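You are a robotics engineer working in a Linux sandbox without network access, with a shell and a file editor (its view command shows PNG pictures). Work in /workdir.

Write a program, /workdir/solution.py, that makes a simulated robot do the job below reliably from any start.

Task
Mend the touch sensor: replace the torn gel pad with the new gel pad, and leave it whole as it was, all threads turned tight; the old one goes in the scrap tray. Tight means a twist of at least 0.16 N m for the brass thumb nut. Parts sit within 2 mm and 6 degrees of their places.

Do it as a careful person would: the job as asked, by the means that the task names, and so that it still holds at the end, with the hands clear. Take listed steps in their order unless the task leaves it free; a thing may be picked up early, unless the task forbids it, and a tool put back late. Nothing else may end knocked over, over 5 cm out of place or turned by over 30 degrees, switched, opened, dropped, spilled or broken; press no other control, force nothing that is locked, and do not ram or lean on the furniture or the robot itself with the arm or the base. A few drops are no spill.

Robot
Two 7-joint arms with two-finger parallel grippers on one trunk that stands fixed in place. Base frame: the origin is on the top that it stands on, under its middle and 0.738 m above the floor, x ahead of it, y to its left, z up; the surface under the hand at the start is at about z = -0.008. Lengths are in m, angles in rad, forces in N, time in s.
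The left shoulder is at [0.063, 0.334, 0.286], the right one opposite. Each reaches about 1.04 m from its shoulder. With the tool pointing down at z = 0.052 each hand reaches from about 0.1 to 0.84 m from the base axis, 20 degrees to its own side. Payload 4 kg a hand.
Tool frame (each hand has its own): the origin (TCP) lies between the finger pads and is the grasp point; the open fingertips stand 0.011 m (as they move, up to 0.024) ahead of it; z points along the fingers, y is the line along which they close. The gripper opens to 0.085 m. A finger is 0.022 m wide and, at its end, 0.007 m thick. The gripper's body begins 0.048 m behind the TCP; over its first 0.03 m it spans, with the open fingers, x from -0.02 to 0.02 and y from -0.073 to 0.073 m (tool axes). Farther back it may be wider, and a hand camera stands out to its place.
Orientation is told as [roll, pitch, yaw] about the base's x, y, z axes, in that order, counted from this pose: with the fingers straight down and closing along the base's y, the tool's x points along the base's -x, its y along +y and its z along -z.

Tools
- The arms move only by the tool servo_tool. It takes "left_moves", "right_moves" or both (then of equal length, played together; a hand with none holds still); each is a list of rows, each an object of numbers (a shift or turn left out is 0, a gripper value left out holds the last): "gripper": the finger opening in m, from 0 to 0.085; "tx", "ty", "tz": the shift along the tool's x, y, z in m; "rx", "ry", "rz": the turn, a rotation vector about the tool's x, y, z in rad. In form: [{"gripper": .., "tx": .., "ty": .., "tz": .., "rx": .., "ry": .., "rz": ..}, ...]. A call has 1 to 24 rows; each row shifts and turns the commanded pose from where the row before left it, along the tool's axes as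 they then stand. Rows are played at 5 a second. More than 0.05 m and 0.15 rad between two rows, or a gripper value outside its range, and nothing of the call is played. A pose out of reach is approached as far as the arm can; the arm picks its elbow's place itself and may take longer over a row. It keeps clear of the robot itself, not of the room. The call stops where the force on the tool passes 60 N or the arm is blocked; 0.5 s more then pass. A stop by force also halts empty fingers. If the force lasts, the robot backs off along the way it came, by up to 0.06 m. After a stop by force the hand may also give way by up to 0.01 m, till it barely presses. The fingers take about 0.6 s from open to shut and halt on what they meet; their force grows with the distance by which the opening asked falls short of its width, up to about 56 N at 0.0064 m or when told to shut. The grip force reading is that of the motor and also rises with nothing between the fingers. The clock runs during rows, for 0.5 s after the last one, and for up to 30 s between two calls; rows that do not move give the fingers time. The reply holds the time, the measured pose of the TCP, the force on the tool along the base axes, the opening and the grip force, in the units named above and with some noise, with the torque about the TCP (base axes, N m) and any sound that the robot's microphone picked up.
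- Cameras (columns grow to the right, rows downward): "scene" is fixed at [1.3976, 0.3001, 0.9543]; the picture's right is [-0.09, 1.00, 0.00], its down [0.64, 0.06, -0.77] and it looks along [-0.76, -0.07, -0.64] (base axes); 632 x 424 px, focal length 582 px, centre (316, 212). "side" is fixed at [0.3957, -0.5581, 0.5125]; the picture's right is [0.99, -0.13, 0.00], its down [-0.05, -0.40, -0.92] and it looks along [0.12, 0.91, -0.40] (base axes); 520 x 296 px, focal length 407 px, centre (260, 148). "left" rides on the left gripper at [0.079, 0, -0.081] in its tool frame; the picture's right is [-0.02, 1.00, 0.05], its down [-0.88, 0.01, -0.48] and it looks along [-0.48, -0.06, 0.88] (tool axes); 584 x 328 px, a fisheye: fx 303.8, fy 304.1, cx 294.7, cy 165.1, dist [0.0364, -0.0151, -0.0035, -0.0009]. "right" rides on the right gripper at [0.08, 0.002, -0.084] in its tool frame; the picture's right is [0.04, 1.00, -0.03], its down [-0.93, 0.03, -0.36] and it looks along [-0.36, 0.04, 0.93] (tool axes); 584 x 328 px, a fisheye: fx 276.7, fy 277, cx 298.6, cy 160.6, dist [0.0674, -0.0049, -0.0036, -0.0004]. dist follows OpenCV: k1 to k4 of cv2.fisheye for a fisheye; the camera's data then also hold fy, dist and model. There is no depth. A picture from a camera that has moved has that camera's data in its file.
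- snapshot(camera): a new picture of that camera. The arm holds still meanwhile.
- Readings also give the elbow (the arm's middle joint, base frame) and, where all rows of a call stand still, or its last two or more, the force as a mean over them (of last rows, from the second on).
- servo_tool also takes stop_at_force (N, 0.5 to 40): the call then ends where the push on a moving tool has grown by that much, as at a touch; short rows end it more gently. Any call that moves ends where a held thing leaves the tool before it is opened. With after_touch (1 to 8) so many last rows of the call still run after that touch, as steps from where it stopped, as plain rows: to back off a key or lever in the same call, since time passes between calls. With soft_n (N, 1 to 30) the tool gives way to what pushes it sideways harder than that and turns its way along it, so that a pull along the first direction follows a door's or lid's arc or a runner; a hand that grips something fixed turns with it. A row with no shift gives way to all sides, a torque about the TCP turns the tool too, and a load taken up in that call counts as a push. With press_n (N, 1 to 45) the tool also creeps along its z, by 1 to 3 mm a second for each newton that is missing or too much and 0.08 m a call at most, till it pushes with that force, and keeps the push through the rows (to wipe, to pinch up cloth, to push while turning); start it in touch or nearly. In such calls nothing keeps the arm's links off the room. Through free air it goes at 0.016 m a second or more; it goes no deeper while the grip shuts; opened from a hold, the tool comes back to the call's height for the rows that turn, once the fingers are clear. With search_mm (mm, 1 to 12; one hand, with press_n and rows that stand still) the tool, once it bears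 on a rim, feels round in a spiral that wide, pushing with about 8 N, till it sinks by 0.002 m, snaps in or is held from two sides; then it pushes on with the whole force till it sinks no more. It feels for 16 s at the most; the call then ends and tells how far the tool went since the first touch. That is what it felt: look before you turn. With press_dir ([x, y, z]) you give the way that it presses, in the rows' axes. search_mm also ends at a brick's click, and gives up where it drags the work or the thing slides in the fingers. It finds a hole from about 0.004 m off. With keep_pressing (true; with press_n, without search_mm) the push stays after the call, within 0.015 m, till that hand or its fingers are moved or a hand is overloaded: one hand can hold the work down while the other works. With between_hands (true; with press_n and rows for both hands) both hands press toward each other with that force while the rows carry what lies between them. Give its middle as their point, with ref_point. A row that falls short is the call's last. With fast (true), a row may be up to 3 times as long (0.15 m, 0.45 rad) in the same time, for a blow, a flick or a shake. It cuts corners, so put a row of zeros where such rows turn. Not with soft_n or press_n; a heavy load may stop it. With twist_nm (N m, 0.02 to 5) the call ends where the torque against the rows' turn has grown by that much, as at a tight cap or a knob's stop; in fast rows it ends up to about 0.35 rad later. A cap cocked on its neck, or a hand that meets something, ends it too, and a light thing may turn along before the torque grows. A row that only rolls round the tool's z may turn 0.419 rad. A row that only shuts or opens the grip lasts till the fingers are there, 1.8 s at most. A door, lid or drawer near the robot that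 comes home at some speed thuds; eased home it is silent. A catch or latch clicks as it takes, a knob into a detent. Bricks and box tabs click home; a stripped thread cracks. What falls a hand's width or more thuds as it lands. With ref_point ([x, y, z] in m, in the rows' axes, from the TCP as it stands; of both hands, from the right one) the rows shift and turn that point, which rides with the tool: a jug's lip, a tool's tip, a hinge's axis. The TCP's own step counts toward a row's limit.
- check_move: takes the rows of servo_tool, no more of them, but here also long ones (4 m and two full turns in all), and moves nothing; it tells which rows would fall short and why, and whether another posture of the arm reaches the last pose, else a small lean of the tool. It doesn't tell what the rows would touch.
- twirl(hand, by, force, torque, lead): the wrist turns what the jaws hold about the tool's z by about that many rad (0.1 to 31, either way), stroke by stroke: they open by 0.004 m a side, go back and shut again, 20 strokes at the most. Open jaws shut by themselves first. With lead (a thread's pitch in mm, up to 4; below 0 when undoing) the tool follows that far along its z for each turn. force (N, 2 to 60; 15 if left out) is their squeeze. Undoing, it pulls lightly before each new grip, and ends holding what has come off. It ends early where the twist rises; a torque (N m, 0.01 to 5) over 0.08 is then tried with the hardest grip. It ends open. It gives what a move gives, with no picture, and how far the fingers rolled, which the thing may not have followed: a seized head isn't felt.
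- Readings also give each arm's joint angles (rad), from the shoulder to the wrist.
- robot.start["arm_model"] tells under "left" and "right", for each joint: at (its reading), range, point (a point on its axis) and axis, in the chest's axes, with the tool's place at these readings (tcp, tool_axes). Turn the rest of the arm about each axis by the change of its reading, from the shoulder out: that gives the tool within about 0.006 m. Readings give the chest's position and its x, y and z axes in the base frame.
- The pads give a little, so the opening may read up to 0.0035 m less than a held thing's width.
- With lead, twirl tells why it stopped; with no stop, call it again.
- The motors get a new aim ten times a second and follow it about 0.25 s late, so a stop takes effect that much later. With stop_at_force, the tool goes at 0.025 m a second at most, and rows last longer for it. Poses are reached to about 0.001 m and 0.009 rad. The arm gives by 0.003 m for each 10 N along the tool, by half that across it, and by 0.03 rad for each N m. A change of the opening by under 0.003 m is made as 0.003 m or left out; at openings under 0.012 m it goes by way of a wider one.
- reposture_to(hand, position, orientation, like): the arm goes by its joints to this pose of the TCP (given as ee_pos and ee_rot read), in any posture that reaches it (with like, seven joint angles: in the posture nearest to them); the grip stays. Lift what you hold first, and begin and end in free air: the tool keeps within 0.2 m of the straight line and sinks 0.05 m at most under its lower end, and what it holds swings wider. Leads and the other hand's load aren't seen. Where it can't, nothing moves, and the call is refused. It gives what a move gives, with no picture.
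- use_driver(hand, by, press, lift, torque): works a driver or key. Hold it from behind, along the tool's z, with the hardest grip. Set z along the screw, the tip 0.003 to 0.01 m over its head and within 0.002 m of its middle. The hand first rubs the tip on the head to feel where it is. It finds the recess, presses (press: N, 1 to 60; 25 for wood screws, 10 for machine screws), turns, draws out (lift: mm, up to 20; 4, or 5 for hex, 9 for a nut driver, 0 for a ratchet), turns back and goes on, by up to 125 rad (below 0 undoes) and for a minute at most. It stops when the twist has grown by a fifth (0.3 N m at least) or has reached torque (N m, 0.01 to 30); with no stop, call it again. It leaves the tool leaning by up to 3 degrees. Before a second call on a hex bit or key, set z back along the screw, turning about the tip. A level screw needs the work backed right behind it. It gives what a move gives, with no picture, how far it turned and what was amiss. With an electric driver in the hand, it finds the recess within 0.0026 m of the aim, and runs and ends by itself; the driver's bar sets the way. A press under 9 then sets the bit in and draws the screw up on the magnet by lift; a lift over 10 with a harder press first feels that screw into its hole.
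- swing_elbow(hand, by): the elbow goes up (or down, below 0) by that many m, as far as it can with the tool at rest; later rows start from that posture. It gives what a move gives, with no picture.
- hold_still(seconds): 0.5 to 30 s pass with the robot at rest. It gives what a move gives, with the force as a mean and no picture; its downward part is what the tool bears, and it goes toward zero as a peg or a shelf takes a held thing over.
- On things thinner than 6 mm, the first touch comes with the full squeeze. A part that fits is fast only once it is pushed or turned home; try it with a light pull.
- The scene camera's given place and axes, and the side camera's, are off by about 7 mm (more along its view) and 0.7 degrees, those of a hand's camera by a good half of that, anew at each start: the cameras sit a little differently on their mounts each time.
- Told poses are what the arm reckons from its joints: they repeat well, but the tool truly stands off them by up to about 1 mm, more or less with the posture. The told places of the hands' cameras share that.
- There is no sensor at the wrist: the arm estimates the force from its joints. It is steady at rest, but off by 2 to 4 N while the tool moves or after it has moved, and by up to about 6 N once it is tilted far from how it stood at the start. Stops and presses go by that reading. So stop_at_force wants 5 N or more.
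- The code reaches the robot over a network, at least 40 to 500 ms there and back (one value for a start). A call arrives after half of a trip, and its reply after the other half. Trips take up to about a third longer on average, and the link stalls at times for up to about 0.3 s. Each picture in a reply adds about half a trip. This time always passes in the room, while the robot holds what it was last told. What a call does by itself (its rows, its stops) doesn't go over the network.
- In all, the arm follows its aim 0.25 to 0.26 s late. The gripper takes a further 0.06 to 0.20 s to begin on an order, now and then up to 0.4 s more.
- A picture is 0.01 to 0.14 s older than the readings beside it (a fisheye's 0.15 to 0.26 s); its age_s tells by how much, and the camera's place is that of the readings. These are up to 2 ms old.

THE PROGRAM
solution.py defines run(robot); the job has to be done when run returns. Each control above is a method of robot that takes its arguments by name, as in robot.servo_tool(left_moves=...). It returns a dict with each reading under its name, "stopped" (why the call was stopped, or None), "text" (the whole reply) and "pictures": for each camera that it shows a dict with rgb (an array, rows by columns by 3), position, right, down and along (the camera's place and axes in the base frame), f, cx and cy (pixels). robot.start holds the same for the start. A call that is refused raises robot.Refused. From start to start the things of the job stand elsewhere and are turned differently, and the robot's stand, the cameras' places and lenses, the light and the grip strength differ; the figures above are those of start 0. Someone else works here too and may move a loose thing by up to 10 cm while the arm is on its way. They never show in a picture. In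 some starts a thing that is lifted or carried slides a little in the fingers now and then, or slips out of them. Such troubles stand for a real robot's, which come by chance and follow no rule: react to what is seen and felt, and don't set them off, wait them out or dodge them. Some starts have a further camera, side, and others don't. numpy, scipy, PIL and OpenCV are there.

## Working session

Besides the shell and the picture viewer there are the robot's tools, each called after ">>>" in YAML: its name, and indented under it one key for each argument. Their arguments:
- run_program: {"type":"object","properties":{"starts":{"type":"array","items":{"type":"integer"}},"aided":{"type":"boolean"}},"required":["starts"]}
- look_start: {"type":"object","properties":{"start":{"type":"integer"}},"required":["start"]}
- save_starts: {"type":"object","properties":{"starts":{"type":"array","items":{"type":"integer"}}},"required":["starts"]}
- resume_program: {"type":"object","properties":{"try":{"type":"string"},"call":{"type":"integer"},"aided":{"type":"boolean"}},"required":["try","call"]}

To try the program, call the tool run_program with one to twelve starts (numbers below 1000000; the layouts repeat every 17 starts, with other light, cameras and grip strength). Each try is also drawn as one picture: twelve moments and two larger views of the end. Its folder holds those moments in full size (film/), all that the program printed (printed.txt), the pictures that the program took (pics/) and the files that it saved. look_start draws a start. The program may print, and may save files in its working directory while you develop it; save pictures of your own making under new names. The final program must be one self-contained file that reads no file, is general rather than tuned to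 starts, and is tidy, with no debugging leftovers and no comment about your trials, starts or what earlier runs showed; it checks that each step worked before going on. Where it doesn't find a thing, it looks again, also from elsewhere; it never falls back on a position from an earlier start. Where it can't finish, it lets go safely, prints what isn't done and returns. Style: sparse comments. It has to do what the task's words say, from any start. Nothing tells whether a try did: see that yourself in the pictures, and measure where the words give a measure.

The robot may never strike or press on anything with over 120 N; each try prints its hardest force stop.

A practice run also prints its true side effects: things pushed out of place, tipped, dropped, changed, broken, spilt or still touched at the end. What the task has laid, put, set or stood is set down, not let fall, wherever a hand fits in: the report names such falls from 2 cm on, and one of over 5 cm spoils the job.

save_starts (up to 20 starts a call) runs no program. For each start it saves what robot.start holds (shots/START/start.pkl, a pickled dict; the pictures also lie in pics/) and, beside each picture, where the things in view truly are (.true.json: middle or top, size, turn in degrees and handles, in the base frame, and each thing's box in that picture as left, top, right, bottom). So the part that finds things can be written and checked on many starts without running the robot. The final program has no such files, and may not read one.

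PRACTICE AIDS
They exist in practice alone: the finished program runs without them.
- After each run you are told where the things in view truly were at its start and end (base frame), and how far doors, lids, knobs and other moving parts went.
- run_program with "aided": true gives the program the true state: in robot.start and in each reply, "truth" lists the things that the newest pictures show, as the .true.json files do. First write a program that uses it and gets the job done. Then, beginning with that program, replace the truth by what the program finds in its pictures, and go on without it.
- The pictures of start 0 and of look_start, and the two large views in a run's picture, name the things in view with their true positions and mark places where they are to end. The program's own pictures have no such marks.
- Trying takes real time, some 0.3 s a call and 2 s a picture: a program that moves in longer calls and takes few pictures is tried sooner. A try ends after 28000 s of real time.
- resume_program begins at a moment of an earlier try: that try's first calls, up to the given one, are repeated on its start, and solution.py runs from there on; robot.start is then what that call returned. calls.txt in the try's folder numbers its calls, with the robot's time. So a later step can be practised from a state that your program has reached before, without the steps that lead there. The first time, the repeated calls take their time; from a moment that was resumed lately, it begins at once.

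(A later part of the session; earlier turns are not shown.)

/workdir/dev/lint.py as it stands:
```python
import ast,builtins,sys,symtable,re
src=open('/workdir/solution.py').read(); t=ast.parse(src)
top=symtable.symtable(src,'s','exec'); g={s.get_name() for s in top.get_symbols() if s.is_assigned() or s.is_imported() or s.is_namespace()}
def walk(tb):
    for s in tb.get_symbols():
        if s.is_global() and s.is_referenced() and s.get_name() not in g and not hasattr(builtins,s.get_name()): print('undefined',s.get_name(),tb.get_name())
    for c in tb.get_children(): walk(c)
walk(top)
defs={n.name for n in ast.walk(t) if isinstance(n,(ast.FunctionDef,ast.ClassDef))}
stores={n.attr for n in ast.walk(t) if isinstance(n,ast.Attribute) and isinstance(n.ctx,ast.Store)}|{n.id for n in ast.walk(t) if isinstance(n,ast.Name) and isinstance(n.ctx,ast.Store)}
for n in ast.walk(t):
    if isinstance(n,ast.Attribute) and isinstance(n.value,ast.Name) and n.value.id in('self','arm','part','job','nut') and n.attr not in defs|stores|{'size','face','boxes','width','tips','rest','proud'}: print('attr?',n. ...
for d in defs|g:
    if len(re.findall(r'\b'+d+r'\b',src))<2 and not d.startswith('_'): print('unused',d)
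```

View /tmp/sheet.png

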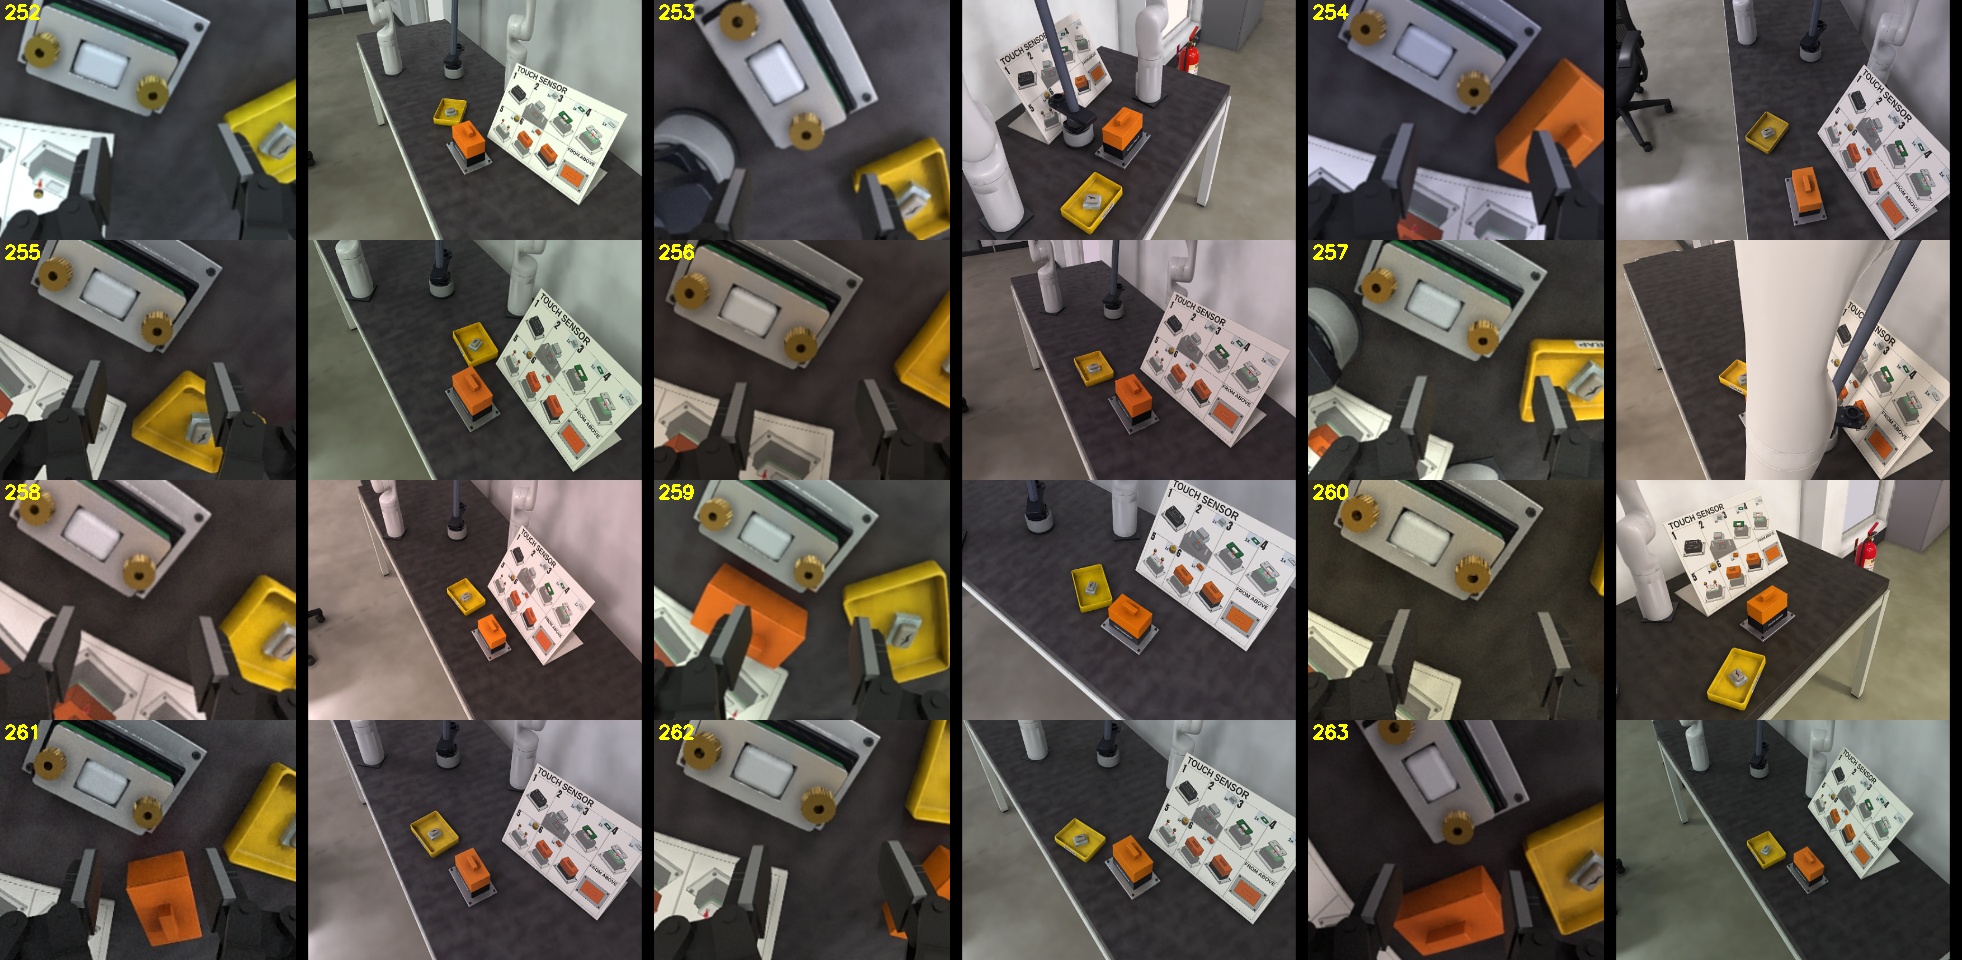

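View /tmp/h260.png

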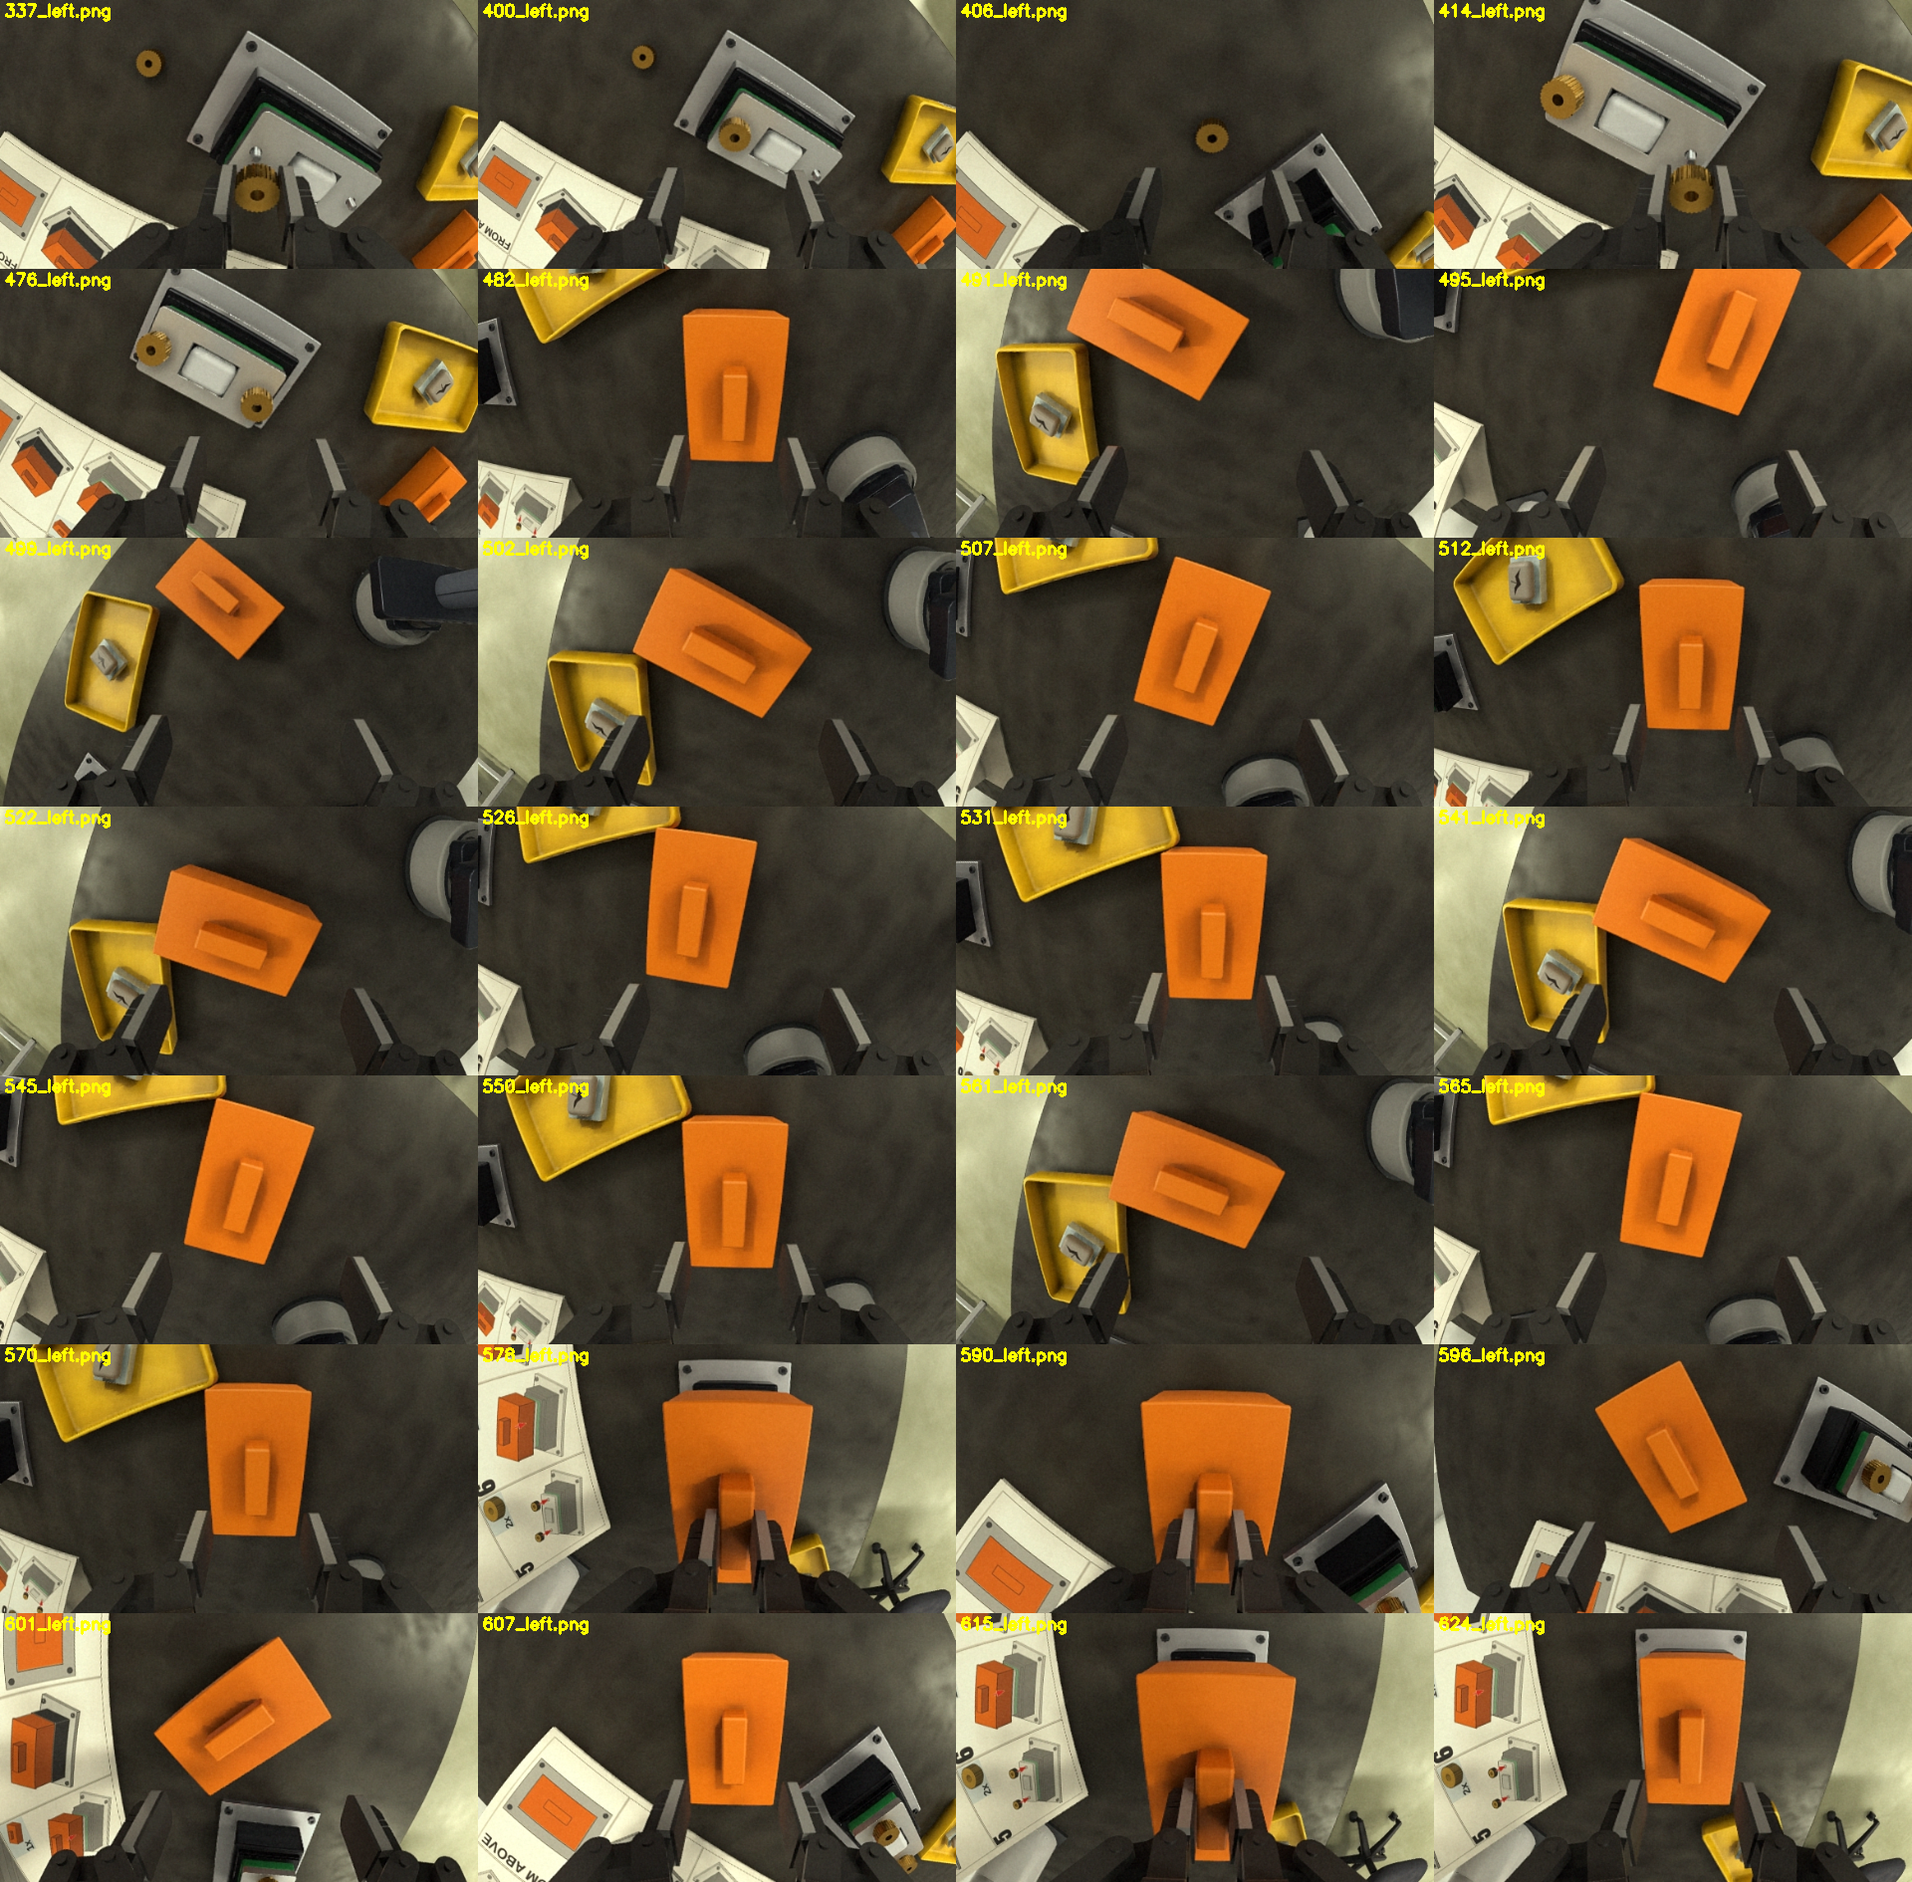

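```bash
cd /workdir; cmp solution.py runs/052_start260/solution.py && echo same; python3 dev/lint.py; grep -n "^import\|^from" solution.py; grep -n -i "truth\|open(\|imread\|imwrite\|np.load\|note(" solution.py; grep -n "print(" solution.py; grep -n "#" solution.py | cut -c1-170; for s in 252 253 254 255 256 257 258 259 260 261 262 263; do echo "$s: $(grep -c . runs/052_start$s/printed.txt) lines, missed $(grep -c missed runs/052_start$s/printed.txt), slips $(grep -c 'left the tool' runs/052_start$s/printed.txt)"; done
```

```text
same
2:import heapq
3:import itertools
4:from collections import namedtuple
5:from contextlib import contextmanager, suppress
7:import cv2
8:import numpy as np
9:from scipy import ndimage
10:from scipy.spatial.transform import Rotation
599:def footprint(view, colour, foot, top, smallest, largest):
1127:                outline_seen = footprint(view, "orange", 0.043, 0.093, (0.095, 0.055), (0.145, 0.095))
1229:            tray = footprint(view, "yellow", self.ground + 0.004, self.ground + 0.026, (0.11, 0.08), (0.19, 0.14))
1725:                print(f"{part.name}: {trouble}")
1759:                print(f"Trying to {name}: {trouble}")
1771:        print("The sensor is mended, and the torn pad is in the scrap tray.")
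1773:        print(f"Stopped: {reason}. Not done: {'; '.join(step[0] for step in steps)}.")
1779:        print(f"The hands could not be drawn back: {reason}.")
16:PLAY, BITE = 0.014, 0.011  # how much wider than a part the fingers open, and how much narrower they are told to shut
17:ENOUGH, SNUG, TIGHT = 0.18, 0.26, 0.5  # N m asked of a nut: at the least, as it is run down, and to finish
18:STROKE = 3.0  # rad that a nut is turned in one grip
29:# ---------------------------------------------------------------- geometry
187:# ---------------------------------------------------------------- cameras
259:# ---------------------------------------------------------------- part models
314:# In mm at scale 1, from the middle of each part's foot.
315:#   tips: height of the fingertips in the grip     grips: x, y, heading in degrees, width, cost
316:#   seat: height of the foot in the whole sensor   proud: any higher over its seat, and it has caught
317:#   tilts: how it may lie after a fall             pivots: grips for righting it: place, closing axis, width, cost
441:# ---------------------------------------------------------------- fitting the models to pictures
558:# ---------------------------------------------------------------- finding things
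731:        # What is not bare table may rise like the leaflet does, which leans away from the sensor.
750:# ---------------------------------------------------------------- the arms
871:                # Rows add to the commanded pose, which the readings only scatter around.
949:# ---------------------------------------------------------------- the bench: what is where, and ways across it
1079:    # ------------------------------------------------------------ the sensor
1179:    # ------------------------------------------------------------ loose things
1190:        # The top certainly spans what stands on it.
1194:        # The robot stands amid the top, so its edge is on the sensor's other side. A dropped hood rolls that far.
1370:# ---------------------------------------------------------------- the repair
1413:    # ------------------------------------------------------------ goals
1452:    # ------------------------------------------------------------ handling
1594:    # ------------------------------------------------------------ the nuts
1609:                # At the end of its thread the nut may want a firmer pull than the twirl gives.
1621:        # Single strokes keep the wrist off the end of its range, where the elbow would swing down.
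1629:        # The thread is started under a light push, before the fingers first let go.
1634:        # Poor pads slip short of the higher torques; the nut must then resist a lower one twice running.
1643:    # ------------------------------------------------------------ the steps
1714:                # Glare may spoil the look from above each time; the two side looks of the stocktaking then do.
252: 2 lines, missed 1, slips 0
253: 3 lines, missed 0, slips 0
254: 1 lines, missed 0, slips 0
255: 1 lines, missed 0, slips 0
256: 2 lines, missed 1, slips 0
257: 1 lines, missed 0, slips 0
258: 2 lines, missed 1, slips 0
259: 3 lines, missed 1, slips 1
260: 6 lines, missed 1, slips 3
261: 1 lines, missed 0, slips 0
262: 2 lines, missed 1, slips 0
263: 1 lines, missed 0, slips 0
```

View /workdir/runs/052_start257/film.png

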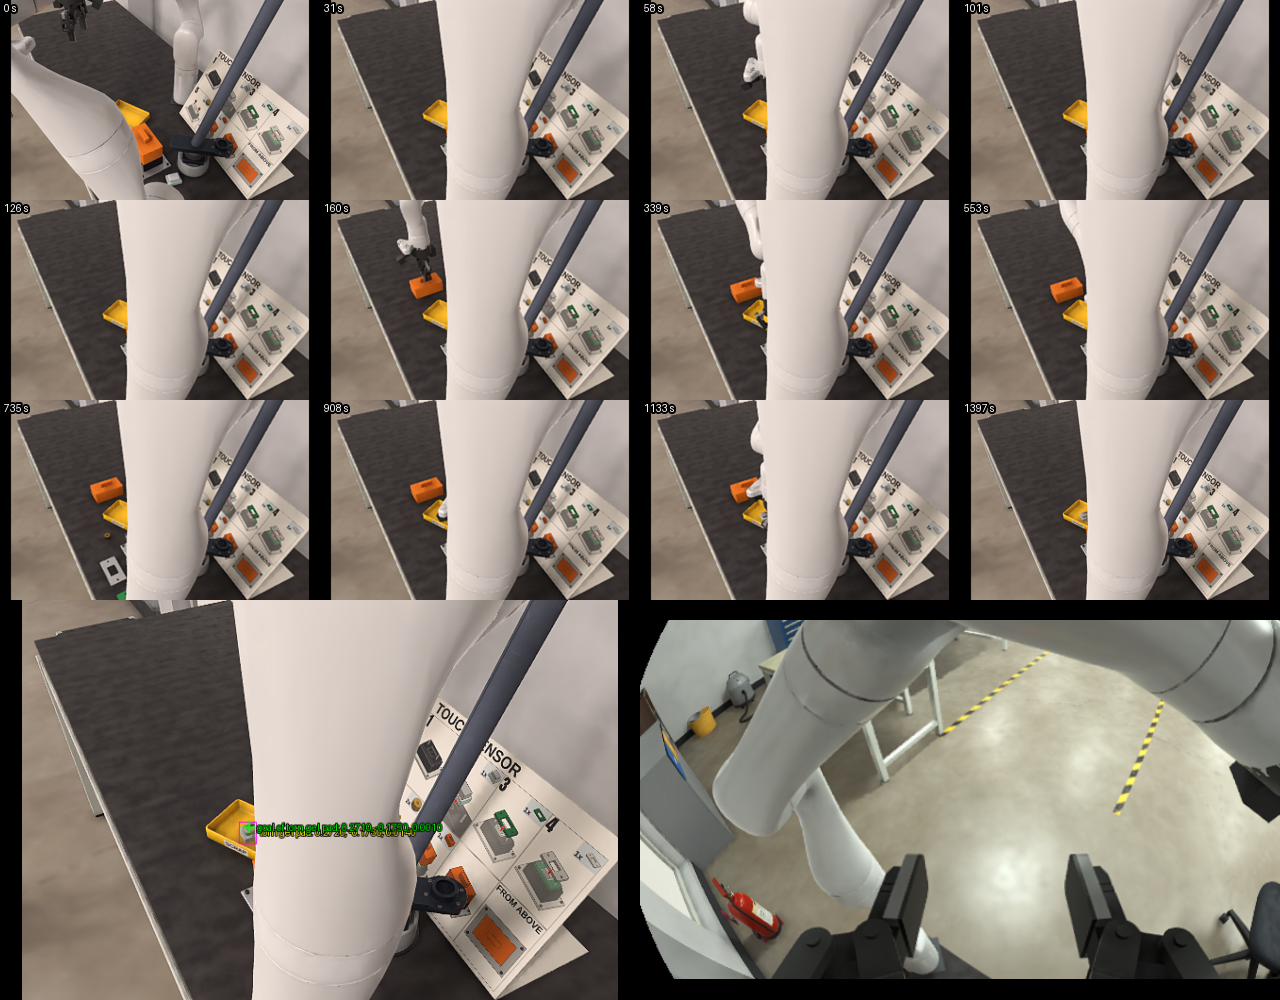

